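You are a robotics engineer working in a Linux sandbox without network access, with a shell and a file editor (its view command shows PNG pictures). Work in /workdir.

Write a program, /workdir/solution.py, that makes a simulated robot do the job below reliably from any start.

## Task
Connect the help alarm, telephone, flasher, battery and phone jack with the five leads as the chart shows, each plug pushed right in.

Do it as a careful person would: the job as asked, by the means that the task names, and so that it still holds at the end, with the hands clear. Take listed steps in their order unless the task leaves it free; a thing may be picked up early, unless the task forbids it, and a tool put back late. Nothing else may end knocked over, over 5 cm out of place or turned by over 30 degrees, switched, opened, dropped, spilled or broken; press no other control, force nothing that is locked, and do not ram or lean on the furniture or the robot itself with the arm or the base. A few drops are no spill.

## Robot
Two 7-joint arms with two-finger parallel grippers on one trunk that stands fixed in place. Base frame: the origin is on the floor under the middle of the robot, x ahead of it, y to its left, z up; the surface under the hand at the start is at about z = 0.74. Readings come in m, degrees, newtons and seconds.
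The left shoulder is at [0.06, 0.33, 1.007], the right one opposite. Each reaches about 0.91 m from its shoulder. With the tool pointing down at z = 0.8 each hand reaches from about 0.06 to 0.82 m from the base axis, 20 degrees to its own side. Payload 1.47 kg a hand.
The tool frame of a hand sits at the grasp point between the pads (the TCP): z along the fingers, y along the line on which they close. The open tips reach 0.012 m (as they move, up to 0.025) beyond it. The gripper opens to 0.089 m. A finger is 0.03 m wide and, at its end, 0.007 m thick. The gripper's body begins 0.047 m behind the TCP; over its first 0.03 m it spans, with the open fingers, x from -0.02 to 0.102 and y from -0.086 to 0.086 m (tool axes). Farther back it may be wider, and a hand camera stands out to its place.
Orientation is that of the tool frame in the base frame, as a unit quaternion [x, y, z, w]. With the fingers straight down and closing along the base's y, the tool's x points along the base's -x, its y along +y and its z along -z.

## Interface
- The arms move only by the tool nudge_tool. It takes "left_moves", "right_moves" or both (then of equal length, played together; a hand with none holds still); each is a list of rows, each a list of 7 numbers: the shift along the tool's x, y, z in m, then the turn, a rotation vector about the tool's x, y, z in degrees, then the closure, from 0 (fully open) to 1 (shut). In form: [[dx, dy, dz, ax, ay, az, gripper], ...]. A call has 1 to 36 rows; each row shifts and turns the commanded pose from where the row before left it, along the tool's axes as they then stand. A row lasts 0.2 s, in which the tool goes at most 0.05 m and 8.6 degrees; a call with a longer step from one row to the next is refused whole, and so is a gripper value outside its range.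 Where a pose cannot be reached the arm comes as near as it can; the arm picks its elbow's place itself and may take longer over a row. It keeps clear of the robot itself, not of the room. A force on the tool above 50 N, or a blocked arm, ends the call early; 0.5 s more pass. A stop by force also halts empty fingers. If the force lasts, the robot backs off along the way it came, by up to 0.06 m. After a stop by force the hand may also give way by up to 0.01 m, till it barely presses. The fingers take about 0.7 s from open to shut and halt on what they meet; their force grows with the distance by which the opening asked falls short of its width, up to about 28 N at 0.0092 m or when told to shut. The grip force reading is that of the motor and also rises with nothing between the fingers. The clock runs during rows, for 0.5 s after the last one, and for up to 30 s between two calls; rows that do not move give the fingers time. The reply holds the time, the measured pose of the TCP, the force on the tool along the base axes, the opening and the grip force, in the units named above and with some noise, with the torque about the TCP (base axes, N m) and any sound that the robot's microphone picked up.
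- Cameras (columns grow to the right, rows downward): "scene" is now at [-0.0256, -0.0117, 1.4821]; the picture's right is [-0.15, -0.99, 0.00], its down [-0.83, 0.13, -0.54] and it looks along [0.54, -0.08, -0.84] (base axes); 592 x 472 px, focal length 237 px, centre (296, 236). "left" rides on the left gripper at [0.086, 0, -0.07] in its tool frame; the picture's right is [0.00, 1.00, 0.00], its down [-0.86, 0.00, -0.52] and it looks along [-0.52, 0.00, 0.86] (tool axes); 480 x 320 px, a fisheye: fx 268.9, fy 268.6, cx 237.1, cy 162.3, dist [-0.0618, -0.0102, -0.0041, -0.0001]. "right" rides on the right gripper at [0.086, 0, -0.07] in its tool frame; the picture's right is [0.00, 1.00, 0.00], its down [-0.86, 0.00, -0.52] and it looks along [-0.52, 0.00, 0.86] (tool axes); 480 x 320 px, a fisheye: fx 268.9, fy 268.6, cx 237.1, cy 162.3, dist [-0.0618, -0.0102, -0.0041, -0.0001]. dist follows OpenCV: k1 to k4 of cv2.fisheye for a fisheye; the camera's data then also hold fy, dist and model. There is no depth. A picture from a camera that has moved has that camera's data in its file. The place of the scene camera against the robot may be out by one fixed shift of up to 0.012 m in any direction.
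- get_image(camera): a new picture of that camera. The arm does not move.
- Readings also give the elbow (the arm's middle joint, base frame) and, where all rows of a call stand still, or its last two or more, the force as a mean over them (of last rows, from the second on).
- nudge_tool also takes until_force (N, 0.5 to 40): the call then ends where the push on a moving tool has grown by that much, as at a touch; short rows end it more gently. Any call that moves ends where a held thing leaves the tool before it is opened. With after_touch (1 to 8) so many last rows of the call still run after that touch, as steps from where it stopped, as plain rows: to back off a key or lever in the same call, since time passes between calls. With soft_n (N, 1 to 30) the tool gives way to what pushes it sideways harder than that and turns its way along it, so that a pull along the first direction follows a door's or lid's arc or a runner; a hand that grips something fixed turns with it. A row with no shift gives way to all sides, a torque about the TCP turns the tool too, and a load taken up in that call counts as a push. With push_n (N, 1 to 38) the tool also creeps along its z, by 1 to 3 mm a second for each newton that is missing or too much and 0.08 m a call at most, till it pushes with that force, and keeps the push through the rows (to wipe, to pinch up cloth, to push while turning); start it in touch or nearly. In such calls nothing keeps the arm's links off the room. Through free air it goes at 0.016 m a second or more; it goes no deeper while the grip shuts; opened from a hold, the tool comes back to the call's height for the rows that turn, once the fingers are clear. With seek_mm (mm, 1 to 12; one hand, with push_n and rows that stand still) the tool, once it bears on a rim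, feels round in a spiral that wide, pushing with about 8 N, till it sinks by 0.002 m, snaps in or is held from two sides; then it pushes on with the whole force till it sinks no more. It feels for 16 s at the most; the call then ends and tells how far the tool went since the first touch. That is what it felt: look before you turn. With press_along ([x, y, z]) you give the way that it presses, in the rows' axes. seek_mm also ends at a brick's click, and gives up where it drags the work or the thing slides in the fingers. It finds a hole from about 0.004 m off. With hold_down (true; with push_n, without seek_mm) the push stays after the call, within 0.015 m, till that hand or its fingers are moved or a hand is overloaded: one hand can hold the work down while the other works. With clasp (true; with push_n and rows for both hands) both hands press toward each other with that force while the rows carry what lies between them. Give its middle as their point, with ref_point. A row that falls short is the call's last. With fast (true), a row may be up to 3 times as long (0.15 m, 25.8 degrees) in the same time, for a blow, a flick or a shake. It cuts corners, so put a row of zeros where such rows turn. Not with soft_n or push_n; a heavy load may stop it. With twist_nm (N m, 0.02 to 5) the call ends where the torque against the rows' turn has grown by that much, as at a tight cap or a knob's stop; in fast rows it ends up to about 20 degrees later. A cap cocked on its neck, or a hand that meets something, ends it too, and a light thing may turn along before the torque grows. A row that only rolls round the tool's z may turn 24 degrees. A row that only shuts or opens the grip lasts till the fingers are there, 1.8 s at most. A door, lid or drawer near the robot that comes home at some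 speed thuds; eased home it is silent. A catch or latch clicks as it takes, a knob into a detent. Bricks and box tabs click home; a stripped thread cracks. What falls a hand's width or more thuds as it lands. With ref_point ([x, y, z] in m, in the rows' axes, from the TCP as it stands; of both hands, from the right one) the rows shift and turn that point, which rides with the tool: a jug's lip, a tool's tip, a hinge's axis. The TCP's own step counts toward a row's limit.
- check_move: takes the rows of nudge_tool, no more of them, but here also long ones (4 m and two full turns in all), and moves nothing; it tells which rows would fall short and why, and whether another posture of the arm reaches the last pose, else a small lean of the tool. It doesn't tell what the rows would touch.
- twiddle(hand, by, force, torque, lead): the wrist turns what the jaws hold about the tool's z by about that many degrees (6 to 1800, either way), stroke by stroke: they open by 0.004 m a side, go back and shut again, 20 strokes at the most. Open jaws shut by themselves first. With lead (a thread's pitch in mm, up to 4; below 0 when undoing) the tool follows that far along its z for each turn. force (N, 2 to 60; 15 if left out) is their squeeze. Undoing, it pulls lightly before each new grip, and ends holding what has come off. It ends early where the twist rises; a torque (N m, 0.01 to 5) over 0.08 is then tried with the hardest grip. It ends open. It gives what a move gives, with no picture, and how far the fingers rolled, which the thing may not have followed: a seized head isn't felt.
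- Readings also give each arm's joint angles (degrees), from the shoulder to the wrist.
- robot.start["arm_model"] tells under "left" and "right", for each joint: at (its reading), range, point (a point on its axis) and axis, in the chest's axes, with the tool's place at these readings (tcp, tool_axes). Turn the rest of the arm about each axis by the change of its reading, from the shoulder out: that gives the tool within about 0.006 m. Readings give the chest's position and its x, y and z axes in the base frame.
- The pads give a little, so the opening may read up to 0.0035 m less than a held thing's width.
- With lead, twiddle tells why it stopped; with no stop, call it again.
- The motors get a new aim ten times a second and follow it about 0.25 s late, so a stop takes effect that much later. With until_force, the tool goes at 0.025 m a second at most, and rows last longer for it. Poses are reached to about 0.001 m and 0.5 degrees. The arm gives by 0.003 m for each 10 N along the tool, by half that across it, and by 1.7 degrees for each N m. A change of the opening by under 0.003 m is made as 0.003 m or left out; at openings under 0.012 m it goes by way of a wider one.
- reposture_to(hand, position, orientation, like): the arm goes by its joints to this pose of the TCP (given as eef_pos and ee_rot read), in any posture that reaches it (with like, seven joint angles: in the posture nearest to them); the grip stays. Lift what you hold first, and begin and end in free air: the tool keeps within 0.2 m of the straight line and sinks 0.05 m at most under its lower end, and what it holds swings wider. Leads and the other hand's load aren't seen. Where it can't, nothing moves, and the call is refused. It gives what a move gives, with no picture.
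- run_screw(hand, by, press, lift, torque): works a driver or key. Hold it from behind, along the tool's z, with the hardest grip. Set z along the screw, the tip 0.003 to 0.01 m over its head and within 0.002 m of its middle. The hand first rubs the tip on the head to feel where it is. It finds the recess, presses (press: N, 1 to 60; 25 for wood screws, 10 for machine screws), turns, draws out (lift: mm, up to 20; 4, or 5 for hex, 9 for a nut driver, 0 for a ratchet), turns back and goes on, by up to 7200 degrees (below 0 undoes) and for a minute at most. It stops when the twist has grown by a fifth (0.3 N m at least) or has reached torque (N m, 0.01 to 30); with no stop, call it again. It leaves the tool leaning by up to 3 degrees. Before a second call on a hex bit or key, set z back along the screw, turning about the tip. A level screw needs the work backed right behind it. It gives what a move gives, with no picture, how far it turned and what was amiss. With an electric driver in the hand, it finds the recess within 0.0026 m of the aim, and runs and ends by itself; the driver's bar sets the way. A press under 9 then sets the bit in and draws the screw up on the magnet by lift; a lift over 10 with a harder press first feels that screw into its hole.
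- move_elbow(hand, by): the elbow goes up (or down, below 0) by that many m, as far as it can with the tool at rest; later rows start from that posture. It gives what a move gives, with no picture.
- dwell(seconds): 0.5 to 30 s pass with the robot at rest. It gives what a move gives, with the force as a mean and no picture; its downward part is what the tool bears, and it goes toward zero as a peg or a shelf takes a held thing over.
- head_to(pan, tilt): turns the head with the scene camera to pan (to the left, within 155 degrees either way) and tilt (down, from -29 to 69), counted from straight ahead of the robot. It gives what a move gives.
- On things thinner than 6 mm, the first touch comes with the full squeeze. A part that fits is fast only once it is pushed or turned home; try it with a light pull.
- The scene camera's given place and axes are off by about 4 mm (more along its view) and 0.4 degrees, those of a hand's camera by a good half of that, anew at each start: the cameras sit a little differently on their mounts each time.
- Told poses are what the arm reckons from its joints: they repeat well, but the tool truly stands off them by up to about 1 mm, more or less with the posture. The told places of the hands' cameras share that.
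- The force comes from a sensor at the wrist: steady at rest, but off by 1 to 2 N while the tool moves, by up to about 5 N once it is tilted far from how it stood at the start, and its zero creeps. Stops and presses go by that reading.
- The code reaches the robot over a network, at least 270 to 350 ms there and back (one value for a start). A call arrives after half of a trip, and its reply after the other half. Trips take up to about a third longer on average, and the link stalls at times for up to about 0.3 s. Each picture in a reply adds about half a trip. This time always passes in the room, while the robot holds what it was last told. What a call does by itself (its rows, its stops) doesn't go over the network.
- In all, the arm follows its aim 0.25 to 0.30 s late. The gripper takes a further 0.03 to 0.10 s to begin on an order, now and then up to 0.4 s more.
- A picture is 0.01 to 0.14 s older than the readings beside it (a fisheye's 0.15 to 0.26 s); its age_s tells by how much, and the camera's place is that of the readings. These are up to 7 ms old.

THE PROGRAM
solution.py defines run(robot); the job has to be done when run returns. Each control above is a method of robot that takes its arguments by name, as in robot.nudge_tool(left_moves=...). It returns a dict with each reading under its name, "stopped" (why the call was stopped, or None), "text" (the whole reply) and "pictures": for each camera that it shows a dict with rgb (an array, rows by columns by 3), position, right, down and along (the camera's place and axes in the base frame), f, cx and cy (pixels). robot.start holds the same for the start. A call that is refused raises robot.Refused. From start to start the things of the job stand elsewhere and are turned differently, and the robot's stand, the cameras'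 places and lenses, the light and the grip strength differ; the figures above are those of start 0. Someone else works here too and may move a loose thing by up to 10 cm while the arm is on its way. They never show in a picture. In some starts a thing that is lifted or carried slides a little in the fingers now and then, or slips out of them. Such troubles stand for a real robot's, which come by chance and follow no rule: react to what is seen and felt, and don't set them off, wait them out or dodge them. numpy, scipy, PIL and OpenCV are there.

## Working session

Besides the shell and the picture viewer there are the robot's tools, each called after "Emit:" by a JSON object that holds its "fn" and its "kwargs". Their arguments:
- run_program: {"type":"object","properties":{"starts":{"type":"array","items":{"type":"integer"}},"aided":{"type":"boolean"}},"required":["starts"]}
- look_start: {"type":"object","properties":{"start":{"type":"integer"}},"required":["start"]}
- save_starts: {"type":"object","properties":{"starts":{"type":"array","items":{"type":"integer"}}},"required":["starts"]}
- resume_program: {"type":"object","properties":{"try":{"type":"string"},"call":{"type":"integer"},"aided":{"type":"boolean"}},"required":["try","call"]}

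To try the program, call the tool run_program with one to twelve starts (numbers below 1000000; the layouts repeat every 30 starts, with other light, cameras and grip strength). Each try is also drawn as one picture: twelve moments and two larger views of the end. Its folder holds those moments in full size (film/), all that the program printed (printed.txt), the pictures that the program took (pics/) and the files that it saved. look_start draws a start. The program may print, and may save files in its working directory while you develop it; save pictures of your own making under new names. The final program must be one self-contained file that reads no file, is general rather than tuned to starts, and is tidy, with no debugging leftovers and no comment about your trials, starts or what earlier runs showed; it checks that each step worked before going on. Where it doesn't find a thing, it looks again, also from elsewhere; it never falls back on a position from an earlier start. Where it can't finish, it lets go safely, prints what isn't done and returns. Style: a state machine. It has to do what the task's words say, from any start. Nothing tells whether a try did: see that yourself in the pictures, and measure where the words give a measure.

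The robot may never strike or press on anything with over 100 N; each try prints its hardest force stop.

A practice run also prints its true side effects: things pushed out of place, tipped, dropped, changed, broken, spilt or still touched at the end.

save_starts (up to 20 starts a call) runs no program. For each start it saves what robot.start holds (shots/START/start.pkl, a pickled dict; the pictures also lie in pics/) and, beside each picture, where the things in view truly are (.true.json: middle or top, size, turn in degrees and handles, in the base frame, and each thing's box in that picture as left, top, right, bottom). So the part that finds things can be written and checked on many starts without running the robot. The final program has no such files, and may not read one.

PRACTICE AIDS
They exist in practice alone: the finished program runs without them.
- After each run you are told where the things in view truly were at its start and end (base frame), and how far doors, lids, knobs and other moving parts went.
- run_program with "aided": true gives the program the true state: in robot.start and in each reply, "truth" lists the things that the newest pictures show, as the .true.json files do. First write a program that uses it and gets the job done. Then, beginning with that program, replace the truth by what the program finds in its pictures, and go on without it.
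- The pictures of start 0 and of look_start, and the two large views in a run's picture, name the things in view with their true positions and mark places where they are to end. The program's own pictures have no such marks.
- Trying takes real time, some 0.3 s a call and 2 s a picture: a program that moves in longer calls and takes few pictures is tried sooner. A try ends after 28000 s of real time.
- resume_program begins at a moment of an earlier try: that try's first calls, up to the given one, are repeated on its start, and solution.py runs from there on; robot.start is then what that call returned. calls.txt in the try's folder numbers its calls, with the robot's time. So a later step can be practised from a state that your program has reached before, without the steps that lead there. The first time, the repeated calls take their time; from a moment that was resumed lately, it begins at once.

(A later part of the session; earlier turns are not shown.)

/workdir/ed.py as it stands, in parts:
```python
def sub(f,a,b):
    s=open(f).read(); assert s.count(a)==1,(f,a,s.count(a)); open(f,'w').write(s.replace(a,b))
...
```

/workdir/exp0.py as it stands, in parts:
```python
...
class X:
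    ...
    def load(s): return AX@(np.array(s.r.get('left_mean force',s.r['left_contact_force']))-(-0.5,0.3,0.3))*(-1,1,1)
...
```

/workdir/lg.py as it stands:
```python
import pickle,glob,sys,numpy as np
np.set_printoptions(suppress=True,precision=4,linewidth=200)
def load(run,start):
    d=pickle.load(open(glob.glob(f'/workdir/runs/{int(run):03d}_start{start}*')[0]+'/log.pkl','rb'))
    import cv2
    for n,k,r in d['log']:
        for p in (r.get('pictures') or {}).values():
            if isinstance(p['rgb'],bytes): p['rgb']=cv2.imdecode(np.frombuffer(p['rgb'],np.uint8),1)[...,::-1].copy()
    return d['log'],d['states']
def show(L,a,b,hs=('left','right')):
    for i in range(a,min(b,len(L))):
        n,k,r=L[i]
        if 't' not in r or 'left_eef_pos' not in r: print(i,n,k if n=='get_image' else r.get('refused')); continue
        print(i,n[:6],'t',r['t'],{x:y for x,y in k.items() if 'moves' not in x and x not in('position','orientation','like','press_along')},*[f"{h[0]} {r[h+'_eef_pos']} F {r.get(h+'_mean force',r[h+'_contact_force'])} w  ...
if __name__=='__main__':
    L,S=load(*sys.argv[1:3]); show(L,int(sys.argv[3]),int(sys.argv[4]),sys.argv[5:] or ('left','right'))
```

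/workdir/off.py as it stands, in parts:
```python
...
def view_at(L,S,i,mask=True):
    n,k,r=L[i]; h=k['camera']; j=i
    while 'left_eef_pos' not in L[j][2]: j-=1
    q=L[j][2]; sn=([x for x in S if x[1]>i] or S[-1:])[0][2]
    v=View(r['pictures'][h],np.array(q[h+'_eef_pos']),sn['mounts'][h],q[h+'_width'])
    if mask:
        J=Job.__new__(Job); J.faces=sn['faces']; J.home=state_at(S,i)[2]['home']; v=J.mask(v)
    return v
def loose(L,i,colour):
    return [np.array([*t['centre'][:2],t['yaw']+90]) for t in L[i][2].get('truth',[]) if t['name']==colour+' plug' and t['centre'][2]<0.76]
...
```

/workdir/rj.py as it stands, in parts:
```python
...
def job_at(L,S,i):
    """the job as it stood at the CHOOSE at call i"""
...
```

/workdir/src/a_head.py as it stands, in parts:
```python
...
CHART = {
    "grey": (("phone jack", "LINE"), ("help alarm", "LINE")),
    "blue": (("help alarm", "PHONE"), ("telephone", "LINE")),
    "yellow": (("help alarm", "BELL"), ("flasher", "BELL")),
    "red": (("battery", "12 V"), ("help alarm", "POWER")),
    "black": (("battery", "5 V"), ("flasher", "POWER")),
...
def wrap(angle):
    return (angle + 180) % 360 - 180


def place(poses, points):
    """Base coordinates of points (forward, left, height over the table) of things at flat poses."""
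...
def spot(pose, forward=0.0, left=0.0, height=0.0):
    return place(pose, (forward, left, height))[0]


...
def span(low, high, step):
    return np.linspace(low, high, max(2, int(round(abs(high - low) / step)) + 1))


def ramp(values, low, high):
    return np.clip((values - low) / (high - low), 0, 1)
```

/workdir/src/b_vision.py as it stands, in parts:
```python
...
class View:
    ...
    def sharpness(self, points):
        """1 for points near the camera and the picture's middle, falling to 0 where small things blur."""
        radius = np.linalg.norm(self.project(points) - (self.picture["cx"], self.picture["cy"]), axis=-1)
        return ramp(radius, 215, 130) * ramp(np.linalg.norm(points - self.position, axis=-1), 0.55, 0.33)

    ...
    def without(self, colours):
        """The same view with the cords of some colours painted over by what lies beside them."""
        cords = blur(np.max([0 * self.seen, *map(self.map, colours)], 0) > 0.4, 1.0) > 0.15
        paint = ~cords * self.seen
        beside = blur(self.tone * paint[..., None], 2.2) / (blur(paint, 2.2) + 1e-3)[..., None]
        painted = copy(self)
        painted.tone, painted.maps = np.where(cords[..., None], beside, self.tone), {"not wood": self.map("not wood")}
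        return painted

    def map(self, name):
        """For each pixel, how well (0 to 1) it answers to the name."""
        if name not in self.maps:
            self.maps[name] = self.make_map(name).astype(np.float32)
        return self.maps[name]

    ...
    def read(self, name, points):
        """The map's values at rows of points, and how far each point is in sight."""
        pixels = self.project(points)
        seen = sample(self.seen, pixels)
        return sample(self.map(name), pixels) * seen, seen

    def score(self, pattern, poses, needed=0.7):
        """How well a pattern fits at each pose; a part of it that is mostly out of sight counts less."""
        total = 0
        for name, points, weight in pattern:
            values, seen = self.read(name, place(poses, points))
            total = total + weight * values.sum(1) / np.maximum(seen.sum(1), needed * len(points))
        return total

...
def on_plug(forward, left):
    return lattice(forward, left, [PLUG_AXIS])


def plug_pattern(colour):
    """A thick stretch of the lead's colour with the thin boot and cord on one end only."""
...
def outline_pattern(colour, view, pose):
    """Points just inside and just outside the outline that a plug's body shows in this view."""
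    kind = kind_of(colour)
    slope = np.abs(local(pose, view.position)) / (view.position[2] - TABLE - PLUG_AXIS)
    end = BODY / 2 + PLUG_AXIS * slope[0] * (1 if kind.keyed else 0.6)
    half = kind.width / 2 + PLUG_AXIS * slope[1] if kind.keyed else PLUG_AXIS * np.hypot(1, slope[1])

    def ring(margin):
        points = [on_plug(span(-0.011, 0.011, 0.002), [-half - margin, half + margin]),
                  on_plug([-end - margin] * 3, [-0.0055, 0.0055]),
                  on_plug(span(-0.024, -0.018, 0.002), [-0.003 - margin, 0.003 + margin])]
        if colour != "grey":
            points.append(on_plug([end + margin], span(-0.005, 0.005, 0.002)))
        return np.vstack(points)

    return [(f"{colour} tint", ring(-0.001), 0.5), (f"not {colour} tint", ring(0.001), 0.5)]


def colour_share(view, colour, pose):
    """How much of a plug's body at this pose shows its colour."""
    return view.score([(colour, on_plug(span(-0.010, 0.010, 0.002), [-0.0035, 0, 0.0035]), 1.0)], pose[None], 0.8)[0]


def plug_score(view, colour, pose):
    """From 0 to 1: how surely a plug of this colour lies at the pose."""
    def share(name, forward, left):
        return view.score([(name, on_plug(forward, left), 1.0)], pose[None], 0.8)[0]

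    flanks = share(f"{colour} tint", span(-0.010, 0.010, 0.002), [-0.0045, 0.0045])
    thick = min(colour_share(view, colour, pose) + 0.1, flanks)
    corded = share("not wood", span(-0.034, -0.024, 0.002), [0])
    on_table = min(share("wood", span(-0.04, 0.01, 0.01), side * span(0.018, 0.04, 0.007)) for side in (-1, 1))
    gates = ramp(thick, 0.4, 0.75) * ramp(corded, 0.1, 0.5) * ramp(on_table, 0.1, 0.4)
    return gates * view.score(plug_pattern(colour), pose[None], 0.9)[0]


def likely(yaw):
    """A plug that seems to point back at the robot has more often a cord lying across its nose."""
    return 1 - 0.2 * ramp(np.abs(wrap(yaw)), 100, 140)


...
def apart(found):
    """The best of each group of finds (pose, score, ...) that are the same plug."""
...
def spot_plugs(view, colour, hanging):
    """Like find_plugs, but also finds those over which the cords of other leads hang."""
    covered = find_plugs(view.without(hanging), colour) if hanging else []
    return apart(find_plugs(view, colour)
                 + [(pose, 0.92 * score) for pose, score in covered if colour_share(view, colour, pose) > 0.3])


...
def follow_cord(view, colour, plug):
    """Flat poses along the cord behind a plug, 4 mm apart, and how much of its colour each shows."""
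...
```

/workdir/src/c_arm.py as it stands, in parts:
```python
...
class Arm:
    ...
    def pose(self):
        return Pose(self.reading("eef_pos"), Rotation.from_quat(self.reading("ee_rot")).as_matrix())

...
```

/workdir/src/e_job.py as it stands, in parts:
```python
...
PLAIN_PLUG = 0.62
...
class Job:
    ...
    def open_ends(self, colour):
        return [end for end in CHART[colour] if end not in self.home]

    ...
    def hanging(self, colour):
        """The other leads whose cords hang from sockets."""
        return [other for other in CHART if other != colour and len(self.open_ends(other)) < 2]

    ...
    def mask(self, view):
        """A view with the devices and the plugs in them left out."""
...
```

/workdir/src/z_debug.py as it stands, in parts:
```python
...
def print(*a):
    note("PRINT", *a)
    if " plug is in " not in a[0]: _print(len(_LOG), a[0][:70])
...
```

```bash
cd /workdir && cat src/c_arm.py src/z_debug.py; cat ed.py rj.py ev12.py build.sh
```

```text
# --------------------------------------------------------------------------- the arms

Pose = namedtuple("Pose", "position axes")

FULL_OPENING = 0.089
ENTRY = 0.97            # height of the TCP at which an arm may change its posture
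OVER = 0.92             # height of the TCP at which a hand passes over everything on the table
MOST_STRAIN = 0.030     # how far a pressing hand may lag behind its aim
LOWEST_WRIST = 0.93
LOWEST_ELBOW = 1.02
ELBOW_IN = 0.11         # an elbow stays this far from the middle
ELBOW_OUT = 0.62        # and this near to it
ELBOW_LEFT = 0.52       # nor does it go further left of the row's middle; there is a wall
HAND_OUT = {1: (0.46, 0.40, 0.33), -1: (0.60, 0.50, 0.40)}      # how far aside of that middle a hand may wait
JOINT_ROOM = np.array([10, 10, 10, 5, 10, 10, 13])      # degrees kept from each joint's limits
ELBOW, WRIST = 3, 5     # among the joints
ELBOW_UP_JOINTS = np.radians([0, -15, 0, 135, 0, 45, 0])

# The middle of the gripper's body and of the wrist in the tool frame, and how far apart those of two arms stay.
CORE = np.vstack([lattice([0], [-0.02, 0.02], [-0.07, -0.10]), lattice([0], [0], span(-0.25, -0.10, 0.015))])
CORES_APART = 0.086


class Setback(Exception):
    """A step did not work out; the job goes on from a fresh look at the table."""


def tool_pose(position, yaw, pitch):
    """Fingers down and tipped forward by the pitch, with the camera behind them looking ahead."""
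    axes = Rotation.from_euler("ZY", [yaw, 180 - pitch], degrees=True).as_matrix()
    return Pose(np.array(position, float), axes)


def shifted(pose, shift):
    return Pose(pose.position + shift, pose.axes)


def at_height(pose, height):
    return shifted(pose, UP * (height - pose.position[2]))


def trace(poses, shift, turn):
    """The poses after the first along straight stretches, at most a shift and a turn apart."""
    steps = []
    for start, end in zip(poses, poses[1:]):
        way = end.position - start.position
        spin = Rotation.from_matrix(end.axes @ start.axes.T).as_rotvec()
        count = int(np.ceil(max(np.linalg.norm(way) / shift, np.degrees(np.linalg.norm(spin)) / turn, 1e-6)))
        steps += [Pose(start.position + way * part, Rotation.from_rotvec(spin * part).as_matrix() @ start.axes)
                  for part in np.arange(1, count + 1) / count]
    return steps


def hand_core(pose):
    return pose.position + CORE @ pose.axes.T


def keep_apart(first, second):
    """Whether two arms stay clear of each other, given points along their middles."""
    return np.linalg.norm(first[:, None] - second, axis=2).min() > CORES_APART


class Chain:
    """An arm's kinematics, for many postures at once (rows of joint angles in radians)."""

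    def __init__(self, model, chest, side):
        self.zero, self.limits = np.radians(model["at"]), np.radians(model["range"])
        self.points, self.tcp = np.array(model["point"]) + chest, np.array(model["tcp"]) + chest
        self.axes = np.array(model["axis"]) / np.linalg.norm(model["axis"], axis=1, keepdims=True)
        self.tool, self.side = np.array(model["tool_axes"]).T, side
        self.row = np.array([0.0, -0.11, 0.0])      # until the row is found, the wall is taken to be near

    def forward(self, joints):
        """The tool's position and axes, the Jacobian and the places of the joints."""
        turn, shift = np.tile(np.eye(3), (len(joints), 1, 1)), np.zeros((len(joints), 3))
        points, axes = [], []
        for point, axis, angles in zip(self.points, self.axes, (joints - self.zero).T):
            points.append(turn @ point + shift)
            axes.append(turn @ axis)
            turn = turn @ Rotation.from_rotvec(angles[:, None] * axis).as_matrix()
            shift = points[-1] - turn @ point
        position = turn @ self.tcp + shift
        jacobian = np.stack([np.hstack([np.cross(a, position - p), a]) for a, p in zip(axes, points)], -1)
        return position, turn @ self.tool, jacobian, points

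    def solve(self, joints, pose, rounds=2):
        """The nearest postures that reach a pose, as the arm itself would come to them."""
        for _ in range(rounds):
            position, axes, jacobian, _ = self.forward(joints)
            spin = Rotation.from_matrix(pose.axes @ axes.transpose(0, 2, 1)).as_rotvec()
            error = np.hstack([pose.position - position, spin])[..., None]
            across = jacobian.transpose(0, 2, 1)
            change = (across @ np.linalg.solve(jacobian @ across + 2e-5 * np.eye(6), error))[..., 0]
            joints = joints + change / np.maximum(1, np.abs(change).max(1, keepdims=True) / 0.4)
        return joints

    def postures(self, pose):
        """Postures that reach a pose, in order from the elbow swung one way to the other."""
        reach = pose.position - self.points[0]
        joints = ELBOW_UP_JOINTS[None] - np.arctan2(reach[1], reach[0]) * np.eye(7)[0]
        position, axes, _, _ = self.forward(joints)
        joints[0, 6] -= Rotation.from_matrix(axes[0].T @ pose.axes).as_rotvec()[2]
        for step in trace([Pose(position[0], self.forward(joints)[1][0]), pose], 0.06, 15):
            joints = self.solve(joints, step)
        found, joints, way = [joints[0]], np.repeat(joints, 2, 0), np.outer([1, -1], np.eye(7)[0])
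        for _ in range(20):
            free = np.linalg.svd(self.forward(joints)[2])[2][:, -1]
            way = free * np.sign((free * way).sum(1, keepdims=True))
            joints = self.solve(joints + 0.16 * way, pose)
            found = [joints[0], *found, joints[1]]
        return np.array(found)

    def follow(self, joints, route):
        """The joint angles passed on a route from each posture, and whether the arm can go that way."""
        passed, able = [], np.ones(len(joints), bool)
        for pose in [route[0]] + trace(route, 0.04, 12):
            joints = self.solve(joints, pose)
            position, _, _, points = self.forward(joints)
            elbow, out = points[ELBOW], self.side * points[ELBOW][:, 1]
            able &= (np.linalg.norm(position - pose.position, axis=1) < 0.001) \
                & (elbow[:, 2] > LOWEST_ELBOW) & (points[WRIST][:, 2] > LOWEST_WRIST) \
                & (ELBOW_IN < out) & (out < ELBOW_OUT) & (local(self.row, elbow)[:, 1] < ELBOW_LEFT)
            passed.append(joints)
        return np.array(passed), able

    def swept(self, joints, route):
        """Points that the middles of the hand and the forearm pass on a route from a posture."""
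        position, axes, _, points = self.forward(self.follow(joints[None], route)[0][:, 0])
        return np.vstack([*np.linspace(points[ELBOW], points[WRIST], 16), *map(hand_core, map(Pose, position, axes))])

    def room(self, passed):
        """How many degrees each joint keeps from its limits."""
        return np.degrees(np.minimum(passed - self.limits[:, 0], self.limits[:, 1] - passed).min(0))

    def plan(self, route):
        """The posture in which to begin a route so that no joint nears a limit, and its cost."""
        passed, able = self.follow(self.postures(route[-1]), route[::-1])
        able[1:-1] &= able[:-2] & able[2:]
        passed[..., 6] -= 2 * np.pi * np.round((passed[..., 6].min(0) + passed[..., 6].max(0)) / (4 * np.pi))
        room = self.room(passed)
        cost = 3 * (ramp(room, 30, 0) ** 2).sum(1) + np.abs(np.linspace(-1, 1, len(able)))
        cost[~able | (room < JOINT_ROOM).any(1)] = np.inf
        return passed[-1, cost.argmin()], cost.min()


class Rig:
    """The robot, with the newest readings that it gave and whether it has heard a plug snap in."""

    def __init__(self, robot):
        self.robot, self.readings, self.snapped = robot, robot.start, False
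        self.left, self.right = Arm(self, "left"), Arm(self, "right")
        self.arms = (self.left, self.right)

    def call(self, control, **arguments):
        try:
            reply = getattr(self.robot, control)(**arguments)
        except self.robot.Refused as refusal:
            raise Setback(f"{control} was refused: {refusal}") from refusal
        if "left_eef_pos" in reply:
            self.readings = reply
        self.snapped |= "snap" in str(reply.get("heard", ""))
        return reply

    def play(self, rows, **options):
        """Run rows for one or both arms, in as many calls as they take, or until one is stopped."""
        length = max(len(own) for own in rows.values())
        rows = {arm: own + [arm.still()] * (length - len(own)) for arm, own in rows.items()}
        for first in range(0, length, 36):
            reply = self.call("nudge_tool", **options,
                              **{f"{arm.name}_moves": own[first:first + 36] for arm, own in rows.items()})
            if reply["stopped"]:
                break
        return reply

    def in_turn(self):
        """The arms in the order in which they can go back to their own sides."""
        return sorted(self.arms, key=lambda arm: arm.side * arm.pose.position[1])

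    def other(self, arm):
        return self.right if arm is self.left else self.left


class Arm:
    """One arm with its gripper and camera."""

    def __init__(self, rig, name):
        self.rig, self.name, self.side = rig, name, 1 if name == "left" else -1
        self.chain = Chain(rig.readings["arm_model"][name], np.array(rig.readings["chest position"]), self.side)
        self.closure, self.strain = 0.0, np.zeros(3)
        self.mount, self.mount_score = CAMERA_PLACE, 0.0

    def reading(self, key):
        return np.array(self.rig.readings[f"{self.name}_{key}"], float)

    @property
    def pose(self):
        return Pose(self.reading("eef_pos"), Rotation.from_quat(self.reading("ee_rot")).as_matrix())

    @property
    def joints(self):
        return np.radians(self.reading("joint angles"))

    @property
    def opening(self):
        return float(self.reading("width"))

    @property
    def force(self):
        return self.reading("mean force" if f"{self.name}_mean force" in self.rig.readings else "contact_force")

    def still(self):
        return [0.0] * 6 + [self.closure]

    def rows(self, waypoints, step=0.04):
        poses = [self.pose] + trace([self.pose, *waypoints], step, 8)
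        return [[*map(float, a.axes.T @ (b.position - a.position)),
                 *map(float, Rotation.from_matrix(a.axes.T @ b.axes).as_rotvec(degrees=True)), self.closure]
                for a, b in zip(poses, poses[1:])]

    def move(self, *waypoints, step=0.04, **options):
        """Go through the waypoints and come to rest, or stop early on the way."""
        return self.rig.play({self: self.rows(waypoints, step) + [self.still()] * 2}, **options)

    def go(self, *waypoints, step=0.04, **options):
        """Like move, but the last waypoint has to be reached."""
        reply = self.move(*waypoints, step=step, **options)
        self.confirm(waypoints[-1], reply)

    def confirm(self, pose, reply):
        askew = Rotation.from_matrix(self.pose.axes.T @ pose.axes).magnitude()
        if reply["stopped"] or np.linalg.norm(self.pose.position - pose.position) > 0.006 or askew > 0.05:
            raise Setback(f"the {self.name} hand did not get where it was sent ({reply['stopped']})")

    def nudge(self, shift, step=0.04, **options):
        return self.move(shifted(self.pose, shift), step=step, **options)

    def press(self, shift, step=0.004):
        """Shift the hand's aim against something; says whether the arm has strength to spare."""
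        before = self.pose.position
        stopped = self.nudge(shift, step=step)["stopped"]
        self.strain = np.zeros(3) if stopped else self.strain + shift - (self.pose.position - before)
        return not stopped and np.linalg.norm(self.strain) < MOST_STRAIN

    def relax(self):
        if self.strain.any():
            self.nudge(-self.strain, step=0.008)
            self.strain = np.zeros(3)

    def give(self, force):
        """Roughly how far the hand yields to a force; it does so most by a swing about the shoulder."""
        out = (self.pose.position - self.chain.points[0]) * (1, 1, 0)
        soft = 0.57 * out / np.linalg.norm(out) + 0.82 * UP
        return 0.00025 * force + 0.0008 * soft * (soft @ force)

    def aim_fingers(self, opening):
        """Ask for an opening; the fingers go there during the next move."""
        self.closure = float(np.clip(1 - opening / FULL_OPENING, 0, 1))

    def set_fingers(self, opening):
        self.aim_fingers(opening)
        self.rig.play({self: [self.still()] * 3})

    def can_follow(self, route):
        """Whether the arm can go along a route from its present posture."""
        passed, able = self.chain.follow(self.joints[None], [self.pose, *route])
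        return able[0] and (self.chain.room(passed) > JOINT_ROOM - 3).all()

    def rise(self):
        """Go up clear of the table, and a little towards the shoulder if the arm is stretched."""
        if self.pose.position[2] < ENTRY - 0.015:
            reach = (self.pose.position - self.chain.points[0]) * (1, 1, 0)
            back = reach * min(0, 0.62 / np.linalg.norm(reach) - 1)
            self.move(at_height(self.pose, max(self.pose.position[2], OVER - 0.03)),
                      at_height(shifted(self.pose, back), ENTRY))

    def enter(self, pose, joints):
        """Rise, then take up a pose in a planned posture."""
        self.rise()
        reply = self.rig.call("reposture_to", hand=self.name, position=pose.position.tolist(),
                              orientation=Rotation.from_matrix(pose.axes).as_quat().tolist(),
                              like=np.degrees(joints).tolist())
        self.confirm(pose, reply)

    def retire(self):
        """Go back in front of the arm's own shoulder, if there is a way."""
        pose = tool_pose((0.38, self.side * 0.27, ENTRY + 0.06), 0, 0)
        with suppress(Setback):
            self.enter(pose, self.chain.plan([pose])[0])

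    def look(self, calibrate=False):
        picture = self.rig.call("get_image", camera=self.name)["pictures"][self.name]
        if calibrate and self.opening > FULL_OPENING - 0.001:
            mount, score = camera_mount(picture)
            if score > self.mount_score:
                self.mount, self.mount_score = mount, score
        return View(picture, self.pose.position, self.mount, self.opening)



# ---- DEBUG
import pickle as _pk, time as _tm, traceback as _tb
np.set_printoptions(suppress=True, precision=4, linewidth=220)
_LOG, _NOTES = [], open("notes.txt", "w")
def _fmt(x):
    if isinstance(x, (float, np.floating)): return "%.2f" % x if abs(x) > 0.1 else "%.4f" % x
    if isinstance(x, (list, tuple)): return "[" + " ".join(map(_fmt, x)) + "]"
    return str(x)
def note(*a):
    _NOTES.write("  %d " % len(_LOG) + " ".join(map(_fmt, a)) + "\n"); _NOTES.flush()
_print = print
def print(*a):
    note("PRINT", *a)
    if " plug is in " not in a[0]: _print(len(_LOG), a[0][:70])
def _pack(r):
    enc = lambda im: cv2.imencode(".jpg", im[..., ::-1], [cv2.IMWRITE_JPEG_QUALITY, 94, cv2.IMWRITE_JPEG_SAMPLING_FACTOR, cv2.IMWRITE_JPEG_SAMPLING_FACTOR_444])[1].tobytes()
    return {**r, "pictures": {c: {**p, "rgb": enc(p["rgb"])} for c, p in (r.get("pictures") or {}).items()}}
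class _Robot:
    def __init__(s, r): s.r, s.start, s.Refused = r, r.start, r.Refused; _LOG.append(("start", {}, _pack(r.start)))
    def __getattr__(s, n):
        def f(**k):
            try: r = getattr(s.r, n)(**k)
            except s.Refused as e:
                _LOG.append((n, k, {"refused": str(e)})); note("! refused", n, str(e)[:150]); raise
            _LOG.append((n, k, _pack(r)))
            if r.get("stopped") or r.get("heard"): note("!", n, r.get("stopped"), r.get("heard"))
            return r
        return f
_STATES = []
def _wrap(name):
    g = getattr(Job, name)
    def f(self):
        t = self.task
        snap = dict(faces={k: v.copy() for k, v in self.faces.items()}, home=set(self.home), row=self.row.copy(),
                    mounts={a.name: a.mount for a in self.rig.arms},
                    task=t and dict(colour=t.colour, end=t.end, plug=t.plug.copy(), hold=t.hold.copy(), landing=t.landing and tuple(t.landing), rest=t.rest, arm=t.arm.name, grip=tuple(t.grip), misses=t.misses))
        if name == "push" and _STATES[-1][0] == "push": return g(self)
        _STATES.append((name, len(_LOG), snap))
        _NOTES.write("%s call %d t %.0f real %.0f %s\n" % (name.upper(), len(_LOG), self.rig.readings["t"], _tm.time() - _T0,
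                     "" if name != "hover" else " ".join(map(_fmt, (t.colour, t.end, t.arm.name, t.plug, t.rest, tuple(t.grip), t.cost, np.degrees(t.joints).round())))))
        if LIMIT and len(self.home) >= LIMIT and name == "survey": return None
        return g(self)
    setattr(Job, name, f)
for _s in State: _wrap(_s.name.lower())
_T0 = _tm.time()
def run(robot):
    job = None
    try:
        job = Job(_Robot(robot)); job.run()
    except Exception:
        _print(_tb.format_exc()[-900:]); note(_tb.format_exc())
    finally:
        _pk.dump(dict(log=_LOG, states=_STATES), open("log.pkl", "wb"))
        _print("home", len(job.home), "calls", len(_LOG), "real %.0f" % (_tm.time() - _T0))
def sub(f,a,b):
    s=open(f).read(); assert s.count(a)==1,(f,a,s.count(a)); open(f,'w').write(s.replace(a,b))
def cut(f,a,b,new):
    s=open(f).read(); assert s.count(a)==1,(f,a,s.count(a)); i=s.index(a); j=s.index(b,i) if b else len(s); open(f,'w').write(s[:i]+new+s[j:])
A,B,C,D,E,Z=['/workdir/src/'+x+'.py' for x in ('a_head','b_vision','c_arm','d_geo','e_job','z_debug')]
from off import *
import types
def job_at(L,S,i):
    """the job as it stood at the CHOOSE at call i"""
    k=[n for n,x in enumerate(S) if x[0]=='choose' and x[1]==i][0]; sn=S[k][2]; a=S[k-1][1]
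    J=Job(types.SimpleNamespace(start=L[0][2])); j=i-1
    while 'left_eef_pos' not in L[j][2]: j-=1
    J.rig.readings=L[j][2]; J.faces=sn['faces']; J.row=J.rig.left.chain.row=J.rig.right.chain.row=sn['row']
    J.home=set(sn['home']); J.pushed=set(J.home)
    J.idx=[n for n in range(a,i) if L[n][0]=='get_image']
    J.views=[view_at(L,S,n,False) for n in J.idx]
    J.locate_plugs()
    return J
from rj import *
for s,calls,c in ((37,(378,),'black'),(42,(205,248,291,424),'red')):
    L,S=load(15,s)
    for i in calls:
        J=job_at(L,S,i); lo=[l for l in J.loose_plugs(c) if l.end[0]=='battery'][0]
        H=[(lo.plug,g) for g in FIRM_GRIPS]+J.light_holds(lo)
        R=J.resting_places(lo)
        print(s,i,lo.plug,[(int(h[1].along*1000),int(J.is_clear(*h))) for h in H],'rests',len(R),R[:1],'able',[a.name for a in J.arms_for(lo.end)])
        print('   leads on',''.join('01'[bool(J.plan_move(lo,None,[(r,FIRM_GRIPS[0])]))] for r in R[:20]),'route',[''.join('01'[bool(J.whole_route(lo,r,*h))] for r in R[:8]) for h in H])
#!/bin/bash
# build.sh [LIMIT] : debug build ; build.sh final
cd /workdir
if [ "$1" = final ]; then cat src/[a-e]_*.py | grep -v '^ *note(' > solution.py
else cat src/[a-e]_*.py src/z_debug.py > solution.py; echo "LIMIT = ${1:-0}" >> solution.py; fi
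python3 -m py_compile solution.py && wc -l solution.py
```

```bash
cd /workdir && cat off.py; echo ------; cat ev13.py; echo -----; cat st12.py; echo ----; ls; ls runs | tail -40; nproc; sed -n 296,306p src/e_job.py
```

```text
from lg import *
import cv2,time
def note(*a): pass
for f in ('a_head','b_vision','c_arm','d_geo','e_job'): exec(open(f'/workdir/src/{f}.py').read())
def state_at(S,i): return [x for x in S if x[1]<=i][-1]
def view_at(L,S,i,mask=True):
    n,k,r=L[i]; h=k['camera']; j=i
    while 'left_eef_pos' not in L[j][2]: j-=1
    q=L[j][2]; sn=([x for x in S if x[1]>i] or S[-1:])[0][2]
    v=View(r['pictures'][h],np.array(q[h+'_eef_pos']),sn['mounts'][h],q[h+'_width'])
    if mask:
        J=Job.__new__(Job); J.faces=sn['faces']; J.home=state_at(S,i)[2]['home']; v=J.mask(v)
    return v
def loose(L,i,colour):
    return [np.array([*t['centre'][:2],t['yaw']+90]) for t in L[i][2].get('truth',[]) if t['name']==colour+' plug' and t['centre'][2]<0.76]
def hanging_at(S,i,colour): return [c for c in CHART if c!=colour and set(CHART[c])&state_at(S,i)[2]['home']]
def images(L,S,state): return [i for i,x in enumerate(L) if x[0]=='get_image' and state_at(S,i)[0]==state]
------
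import sys,pickle
src=''.join(open(f'src/{f}.py').read() for f in ('a_head','b_vision','c_arm','d_geo'))
src=src.replace('elbow[:, 2] > 1.02','elbow[:, 2] > '+sys.argv[1]).replace('[28, 40, 52]','[28, 40, 52, 60, 68]')
exec(src)
FF,P=pickle.load(open('allfaces.pkl','rb'))
st=pickle.load(open('shots/0/start.pkl','rb'))
CH={h:Chain(st['arm_model'][h],np.array(st['chest position']),s) for h,s in (('left',1),('right',-1))}
def ways(ch,face,dev,lab):
    o=[]
    for r in press_routes(face,dev,dev.sockets[lab],ch.side):
        q,c=ch.plan(r); z=r[2].axes[:,2]
        if np.isfinite(c):
            pts=ch.forward(ch.follow(q[None],r)[0][-1])[3]
            o.append('%d/%d(%.2f,%.2f)'%(round(abs(np.degrees(np.arctan2(z[1],z[0]))-face[2])),round(np.degrees(np.arccos(-z[2]))),pts[3][0,2],pts[5][0,2]))
    return len(o),' '.join(o[:2])
dev=DEVICES['telephone']._replace(holds=[(0.013,-0.042)])
for s,p in sorted(P.items(),key=lambda x:np.hypot(x[1][0]-.06,x[1][1]+.33)):
    if s in (26,1,10,2,28,7,12,9,3,27,19): print(s,*ways(CH['right'],p,dev,'LINE'))
for s in (28,12,9,3,19,21,4,7): CH['left'].row=row_of(FF[s]); print('battery',s,*ways(CH['left'],FF[s]['battery'],DEVICES['battery'],'12 V'),'|',*ways(CH['left'],FF[s]['battery'],DEVICES['battery'],'5 V'))
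-----
from st10 import *
import off, types
for s in (31,32,33,34,35,36,41,49,51,56,57,58):
    L=pickle.load(open(f'runs/009_start{s}/log.pkl','rb')); V=[]
    for n,k,r in L:
        if 'left_eef_pos' in r: last=r
        if n=='get_image' and k['camera']!='scene': h=k['camera']; V.append(View(r['pictures'][h],np.array(last[h+'_eef_pos']),CAMERA_PLACE,0.089))
    J=Job(types.SimpleNamespace(start=L[0][2])); t0=time.time()
    vp=lambda: ''.join('%d'%min(9,c) if c<99 else '-' for f,sd,h in VIEWPOINTS for a in J.rig.arms for c in [a.chain.plan([tool_pose(spot(J.row,f,a.side*sd,h),J.row[2],p) for p in (20,0)])[1]])
    v0=vp(); J.faces=F[s]; J.row=J.rig.left.chain.row=J.rig.right.chain.row=row_of(J.faces); J.views=V; J.plugs=plugs_of(s); out=[]
    while len(J.home)<10:
        st=J.choose(); t=J.task
        if st!=State.HOVER: out.append('FAIL'); break
        out.append({'black':'k'}.get(t.colour,t.colour[0])+t.end[1][:2]+':'+t.arm.name[0].upper()+('' if t.grip==FIRM_GRIPS[0] else '(%d,%d)'%(t.grip.pitch,t.grip.along*1000))+('' if t.rest is None else '>')+('!' if t.device.holds and not J.able.get(t.end) else ''))
        J.home.add(t.end); J.plugs[t.colour]=[p for p in J.plugs[t.colour] if p is not t.plug]
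    print(s%30,v0 if s==31 else '',vp(),' '.join(out),''.join(e[1][:2]+''.join(a.name[0] for a in v)+' ' for e,v in J.able.items() if len(v)==1),'%.0fs'%(time.time()-t0))
----
__pycache__
allfaces.pkl
an1.py
bak
build.sh
cal.pkl
cal1.py
cal2.py
cam.py
cm1.py
data.py
e1.py
e2.py
e3.py
e4.py
ed.py
ev1.py
ev10.py
ev11.py
ev12.py
ev13.py
ev2.py
ev3.py
ev4.py
ev5.py
ev6.py
ev7.py
ev8.py
ev9.py
ev9b.py
ev9c.py
ev9d.py
exp0.py
exp1.py
faces009.pkl
faces012.pkl
fake.py
hh.py
hh2.py
hv.sh
k2.py
kin.py
lg.py
lib.py
low014.pkl
mkres.py
mont.py
nt.py
off.py
pic.py
pics
pk.py
pl.py
rel.py
rj.py
runs
shots
sock0.pkl
solution.py
src
st1.py
st10.py
st11.py
st12.py
st2.py
st3.py
st4.py
st5.py
st6.py
st7.py
st8.py
st9.py
start0
top.py
tr.py
tt.pkl
tt.py
v
vis1.py
vis2.py
vis3.py
007_start0
008_start0
009_start31
009_start32
009_start33
009_start34
009_start35
009_start36
009_start41
009_start49
009_start51
009_start56
009_start57
009_start58
010_start0
010_start31
010_start34
011_start0
011_start31
011_start34
012_start62
012_start63
012_start65
013_start87
013_start88
013_start92
014_start34
014_start88
014_start92
015_start37
015_start38
015_start39
015_start40
015_start42
015_start86
016_start40
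017_start40
018_start40
019_start40
020_start40
2
        """Places within a lead's reach: first bare ones near the plug and its socket, not across its mate."""
        moves = lattice(span(-0.18, -0.06, 0.015), span(-0.20, 0.20, 0.02), [-28, 0, 28])
        rests, far = around(loose.seat, moves), far_end(loose.colour, loose.end)
        bare = bareness(self.views, rests)
        cost = np.linalg.norm(rests[:, :2] - loose.plug[:2], axis=1) + 1.3 * np.hypot(moves[:, 0], moves[:, 1]) \
            + 0.002 * np.abs(moves[:, 2]) + 8 * np.maximum(0.99 - bare, 0)
        usable = (bare > 0.85) & (np.abs(local(self.row, rests)) < (0.21, 0.42)).all(1)
        way = np.sign(local(self.seat_at(far), loose.seat)[1])
        mates = [self.seat_at(far)] if far in self.home else \
            [mate for mate in self.plugs[loose.colour] if np.linalg.norm(mate[:2] - loose.plug[:2]) > 0.03]
        for mate in mates:
```

```bash
cd /workdir && cat > ev14.py <<'EOF'
import sys,pickle
import off
from rj import *
REC=[]
def ps(view, colour, pose):
    def share(name, forward, left): return view.score([(name, on_plug(forward, left), 1.0)], pose[None], 0.8)[0]
    flanks = share(f"{colour} tint", span(-0.010, 0.010, 0.002), [-0.0045, 0.0045])
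    thick = min(colour_share(view, colour, pose) + 0.1, flanks)
    corded = share("not wood", span(-0.034, -0.024, 0.002), [0])
    W=[]
    for side in (-1,1):
        v,s=view.read("wood",place(pose[None],on_plug(span(-0.04, 0.01, 0.01), side * span(0.018, 0.04, 0.007)))); W+=[v.mean(),s.mean()]
    p=view.score(plug_pattern(colour), pose[None], 0.9)[0]
    trust = likely(pose[2]) * (0.8 + 0.2 * view.sharpness(spot(pose)))
    REC.append(dict(colour=colour,pose=pose,thick=thick,corded=corded,W=W,p=p,trust=trust,painted=len(view.maps) and view.tone is not CUR[0].tone,cs=colour_share(CUR[0],colour,pose),vi=CUR[1]))
    return p
off.plug_score=ps
OUT=[]
for a in sys.argv[2:]:
    r,s=map(int,a.split(':')); L,S=load(r,s)
    for k,x in enumerate(S):
        if x[0]!='choose' or len(x[2]['home'])==10: continue
        i=x[1]; sn=x[2]; REC=[]
        J=Job.__new__(Job); J.faces=sn['faces']; J.home=sn['home']
        idx=[n for n in range(S[k-1][1],i) if L[n][0]=='get_image']
        for n in idx:
            v=J.mask(view_at(L,S,n,False)); CUR=(v,n)
            for c in CHART:
                if J.open_ends(c): spot_plugs(v,c,J.hanging(c))
        T={c:[] for c in CHART}
        for n in idx:
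            for c in CHART:
                for p in loose(L,n,c):
                    if all(np.linalg.norm(p[:2]-q[:2])>0.005 for q in T[c]): T[c].append(p)
        OUT.append(dict(run=r,start=s,call=i,rec=REC,truth=T,home=sn['home'],idx=idx))
pickle.dump(OUT,open(sys.argv[1],'wb'))
EOF
export OMP_NUM_THREADS=1; (time python3 ev14.py f1.pkl 15:37 15:38 15:39 14:34) 2>&1 | tail -4 & (time python3 ev14.py f2.pkl 15:40 15:42 15:86 14:88 14:92) 2>&1 | tail -4; wait
```

```text
real	2m31.384s
user	2m29.069s
sys	0m0.728s

real	2m57.280s
user	2m55.068s
sys	0m0.641s
```

```bash
cd /workdir && cat > ev15.py <<'EOF'
from off import *
import pickle,glob
D=sum((pickle.load(open(f,'rb')) for f in sorted(glob.glob('f[0-9].pkl'))),[])
def ev(gate,show):
    miss=false=tot=0
    for d in D:
        F=[]
        for r in d['rec']:
            if r['painted'] and r['cs']<=0.3: continue
            sc=ramp(r['thick'],.4,.75)*ramp(r['corded'],.1,.5)*gate(*r['W'])*r['p']*r['trust']*(.92 if r['painted'] else 1)
            F.append((r['pose'],sc,r['colour'],r))
        A=apart(F); 
        for c in CHART:
            n=len([e for e in CHART[c] if e not in d['home']])
            got=[f for f in A if f[2]==c and f[1]>=PLAIN_PLUG][:n]
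            ok=lambda f,p: np.linalg.norm(f[0][:2]-p[:2])<0.012 and abs(wrap(f[0][2]-p[2]))<25
            for p in d['truth'][c]:
                tot+=1
                if not any(ok(f,p) for f in got):
                    miss+=1
                    b=max([f for f in F if f[2]==c and ok(f,p)],key=lambda f:f[1],default=None)
                    if show: print('miss',d['run'],d['start'],d['call'],c,b and ' '.join('%s %s'%(k,np.round(b[3][k],2)) for k in ('thick','corded','W','p','trust')))
            for f in got:
                if not any(ok(f,p) for p in d['truth'][c]):
                    false+=1
                    if show: print('FALSE',d['run'],d['start'],d['call'],c,f[0].round(3),round(f[1],2),' '.join('%s %s'%(k,np.round(f[3][k],2)) for k in ('thick','corded','W','p','vi')))
    print(tot,'miss',miss,'false',false)
g0=lambda a,sa,b,sb: ramp(min(a/max(sa,.8),b/max(sb,.8)),.1,.4)
g1=lambda a,sa,b,sb: ramp(min(a+.4*(1-sa),b+.4*(1-sb)),.1,.4)
ev(g0,1); ev(g1,1)
EOF
python3 ev15.py
```

```text
miss 15 37 515 black thick 0.98 corded 0.89 W [1.   1.   0.33 0.35] p 0.7 trust 0.91
miss 15 37 523 black thick 0.96 corded 1.0 W [1.   1.   0.26 0.29] p 0.82 trust 0.93
FALSE 15 37 523 black [ 0.517  0.185 40.2  ] 0.72 thick 0.83 corded 1.0 W [1. 1. 1. 1.] p 0.89 vi 521
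miss 15 37 569 black thick 0.91 corded 1.0 W [1.   1.   0.27 0.3 ] p 0.8 trust 0.93
miss 15 40 276 yellow thick 0.87 corded 1.0 W [0.85 1.   1.   1.  ] p 0.88 trust 0.9
FALSE 15 40 276 yellow [  0.544  -0.313 -75.1  ] 0.86 thick 0.87 corded 0.99 W [0.88 1.   1.   1.  ] p 0.92 vi 274
miss 15 86 9 black None
FALSE 15 86 9 black [ 0.38   0.042 -1.1  ] 0.69 thick 0.73 corded 1.0 W [0.63 1.   1.   1.  ] p 0.83 vi 7
613 miss 5 false 3
miss 15 40 276 yellow thick 0.87 corded 1.0 W [0.85 1.   1.   1.  ] p 0.88 trust 0.9
FALSE 15 40 276 yellow [  0.544  -0.313 -75.1  ] 0.86 thick 0.87 corded 0.99 W [0.88 1.   1.   1.  ] p 0.92 vi 274
miss 15 86 9 black None
FALSE 15 86 9 black [ 0.38   0.042 -1.1  ] 0.69 thick 0.73 corded 1.0 W [0.63 1.   1.   1.  ] p 0.83 vi 7
613 miss 2 false 2
```

```bash
cd /workdir && python3 - <<'EOF'
from ed import *
sub(B,'''    on_table = min(share("wood", span(-0.04, 0.01, 0.01), side * span(0.018, 0.04, 0.007)) for side in (-1, 1))
''','''    beside = [on_plug(span(-0.04, 0.01, 0.01), side * span(0.018, 0.04, 0.007)) for side in (-1, 1)]
    wood, seen = view.read("wood", np.array([place(pose, points) for points in beside]))
    on_table = (wood + 0.4 * (1 - seen)).mean(1).min()
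''')
EOF
cat > ev16.py <<'EOF'
from rj import *
L,S=load(15,37)
for i in (378,):
    J=job_at(L,S,i)
    for c in CHART:
        for p in J.plugs[c]:
            for v,n in zip(J.views,J.idx):
                cord,shown=follow_cord(v,c,p); nw=v.read('not wood',place(cord,[0,0,0.003]))[0][:,0]
                print(i,n,c,p.round(3),'d %.2f'%np.linalg.norm(v.position-spot(p)),''.join('%d'%min(9,10*x) for x in shown),''.join('%d'%min(9,10*x) for x in nw),cord[::6,2].round())
EOF
python3 ev16.py; python3 nt.py 15 37 370 470 | cut -c1-170 | head -60
```

```text
378 365 grey [ 0.545  0.169 68.2  ] d 0.47 9877888888878877887767777 9999999999999999999999999 [68. 63. 63. 58. 58.]
378 366 grey [ 0.545  0.169 68.2  ] d 0.33 9999999999999999999999999 9999999999999999999999999 [68. 63. 58. 58. 58.]
378 368 grey [ 0.545  0.169 68.2  ] d 0.49 9777777777777778777767676 9999999999999999999999999 [68. 63. 63. 58. 58.]
378 369 grey [ 0.545  0.169 68.2  ] d 0.35 9999999999999999999999999 9999999999999999999999999 [68. 63. 58. 58. 58.]
378 373 grey [ 0.545  0.169 68.2  ] d 0.56 9666776677667776666666667 9999999999999999999999999 [68. 63. 63. 58. 63.]
378 374 grey [ 0.545  0.169 68.2  ] d 0.38 9999999999999999999999999 9999999999999999999999999 [68. 63. 58. 58. 58.]
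378 376 grey [ 0.545  0.169 68.2  ] d 0.58 9677777666666777676566565 9999999999999999999999999 [68. 63. 58. 63. 58.]
378 377 grey [ 0.545  0.169 68.2  ] d 0.40 9999999999999999999999999 9999999999999999999999999 [68. 63. 58. 58. 58.]
378 365 blue [  0.537   0.261 -21.   ] d 0.54 9000000000000000000000000 0000000000000000000000000 [-21. -21. -21. -21. -21.]
378 366 blue [  0.537   0.261 -21.   ] d 0.32 9899999000000000000000000 9999999000000000000000000 [-21. -21. -21. -21. -21.]
378 368 blue [  0.537   0.261 -21.   ] d 0.55 9333344332100000000000000 9999999998500000000000000 [-21. -16.  -6.  -6.  -6.]
378 369 blue [  0.537   0.261 -21.   ] d 0.35 9989888888877788888777788 9999999999999999999999999 [-21. -21. -21. -21. -11.]
378 373 blue [  0.537   0.261 -21.   ] d 0.63 9000000000000000000000000 0000000000000000000000000 [-21. -21. -21. -21. -21.]
378 374 blue [  0.537   0.261 -21.   ] d 0.35 9999999999998999999000000 9999999999999999999000000 [-21. -21. -16. -21. -21.]
378 376 blue [  0.537   0.261 -21.   ] d 0.65 9000000000000000000000000 0000000000000000000000000 [-21. -21. -21. -21. -21.]
378 377 blue [  0.537   0.261 -21.   ] d 0.37 9999989999998888988888888 9999999999999999999999999 [-21. -21. -16. -21. -16.]
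378 365 blue [  0.574   0.354 -20.4  ] d 0.62 9000000000000000000000000 0000000000000000000000000 [-20. -20. -20. -20. -20.]
378 366 blue [  0.574   0.354 -20.4  ] d 0.36 9888999999889899998999000 9999999999999999999999000 [-20. -20. -25. -25. -25.]
378 368 blue [  0.574   0.354 -20.4  ] d 0.64 9000000000000000000000000 0000000000000000000000000 [-20. -20. -20. -20. -20.]
378 369 blue [  0.574   0.354 -20.4  ] d 0.38 9677788788766676667777777 9999999999999999999999999 [-20. -20. -25. -30. -25.]
378 373 blue [  0.574   0.354 -20.4  ] d 0.72 9000000000000000000000000 0000000000000000000000000 [-20. -20. -20. -20. -20.]
378 374 blue [  0.574   0.354 -20.4  ] d 0.36 9889999999998889899899999 9999999999999999999999999 [-20. -20. -25. -30. -25.]
378 376 blue [  0.574   0.354 -20.4  ] d 0.73 9000000000000000000000000 0000000000000000000000000 [-20. -20. -20. -20. -20.]
378 377 blue [  0.574   0.354 -20.4  ] d 0.38 9888988777788888877778878 9999999999999999999999999 [-20. -20. -30. -30. -25.]
378 365 black [  0.615  -0.197 -49.2  ] d 0.39 9010220000003342201120003 6598999999999999999999999 [-49. -44. -34. -19.  -4.]
378 366 black [  0.615  -0.197 -49.2  ] d 0.56 9000002221000011000000000 9842244331001356439999500 [-49. -34. -44. -44. -44.]
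378 368 black [  0.615  -0.197 -49.2  ] d 0.40 9455653000025332002460002 9999999999999999879996998 [-49. -44. -34. -14.  -4.]
378 369 black [  0.615  -0.197 -49.2  ] d 0.57 9000011110110111110000000 9977777654432333310999920 [-49. -49. -44. -44. -44.]
378 373 black [  0.615  -0.197 -49.2  ] d 0.43 9223343443000001300000000 3568999999499989997869999 [-49. -44. -39. -19.   1.]
378 374 black [  0.615  -0.197 -49.2  ] d 0.65 9110000011100210000000000 9975433345433442999999100 [-49. -54. -44. -29. -29.]
378 376 black [  0.615  -0.197 -49.2  ] d 0.44 9323244453000001110000000 7789999999699979876789997 [-49. -39. -39. -14.  -4.]
378 377 black [  0.615  -0.197 -49.2  ] d 0.66 9000001122100000000000000 8521223233200110399999600 [-49. -29. -39. -49. -49.]
  378 order [[black bat 2.14] [blue hel 2.23] [blue tel 2.39] [grey pho 2.62]]
  378 PRINT CHOOSE: no way is seen for the black plug
HOVER call 378 t 777 real 2267 blue [help alarm PHONE] left [  0.5371   0.2612 -21.    ] None [7 0.0000 0.0010 0.0310] 0.92 [ -75.   54.  105.  119.  -55.   79. -154.]
  382 hover [ 0.0001 -0.0014 -1.8   ]
  382 landings [0 0 0 0 0 0 0 0 0 0 0 0 0]
LAND call 382 t 795 real 2292
  384 land [7 0.0000 0.0010 0.0310] -0.0002
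  385 centre [1.2998 0.0183] 1.50 0.85 1.00
  386 grip 0.0151 -0.0002
  390 align [-0.0021 -0.0003  0.    ] 0.90 [0 0.0000]
HOLD call 390 t 821 real 2382
  393 hold [-1.34 -0.78  3.74] [-0.3013 -0.7187  0.8842] [-0.1  0.1 -3.8]
  394 hold [ 6.26  2.96 13.72] [-1.8013 -1.3187  0.9842] [ -5.7887  -2.3881 -17.5464]
  395 hold [ 6.35  3.23 18.05] [-2.0013 -1.4187  0.9842] [ -6.9891  -2.5518 -22.3682]
  396 hold [ 5.16  2.7  20.23] [-2.0013 -1.5187  0.9842] [ -7.1695  -2.0764 -24.4011]
  397 hold [ 3.83  1.08 21.57] [-2.0013 -1.4187  0.9842] [ -7.2451  -1.7402 -25.4494]
  398 align [ 0.0006 -0.      0.    ] 0.88 [0 0.0000]
    push -3.3:0,-0,-0 | 2.2:1,0,-1 | 2.8:3,1,-1 | 5.3:5,2,-0 | 7.1:7,2,1 | 8.1:10,3,1 | 10.4:14,4,2 | 11.5:15,3,1 | 13.7:18,4,2* | 13.9:24,5,2*
  413 PRINT the blue plug is in PHONE of the help alarm
SURVEY call 413 t 864 real 2525
  430 order [[blue tel 1.02] [grey pho 1.32]]
HOVER call 430 t 895 real 2581 blue [telephone LINE] left [ 0.5769  0.3429 54.5   ] None [7 0.0000 0.0010 0.0310] 0.17 [  -7.    5.    9.  112.   -8.   60. -120.]
  434 hover [0.0003 0.0017 0.7   ]
  434 landings [0 0 0 0 0 0 0 0 0 0 0 0 0]
LAND call 434 t 912 real 2603
  436 land [7 0.0000 0.0010 0.0310] -0.0005
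  437 centre [0.4 0.3] 0.0000 0.85 1.00
  438 grip 0.0151 -0.0005
  442 align [0.0016 0.0008 0.    ] 0.86 [0 0.0000]
    push -2.9:0,-0,-0 | 2.0:0,0,-1 | 3.2:3,1,1 | 5.6:5,1,2 | 7.1:6,2,3 | 8.7:11,3,6 | 11.9:14,4,9 | 13.5:17,3,11* | 13.7:24,5,15*
  454 PRINT the blue plug is in LINE of the telephone
SURVEY call 454 t 955 real 2738
```

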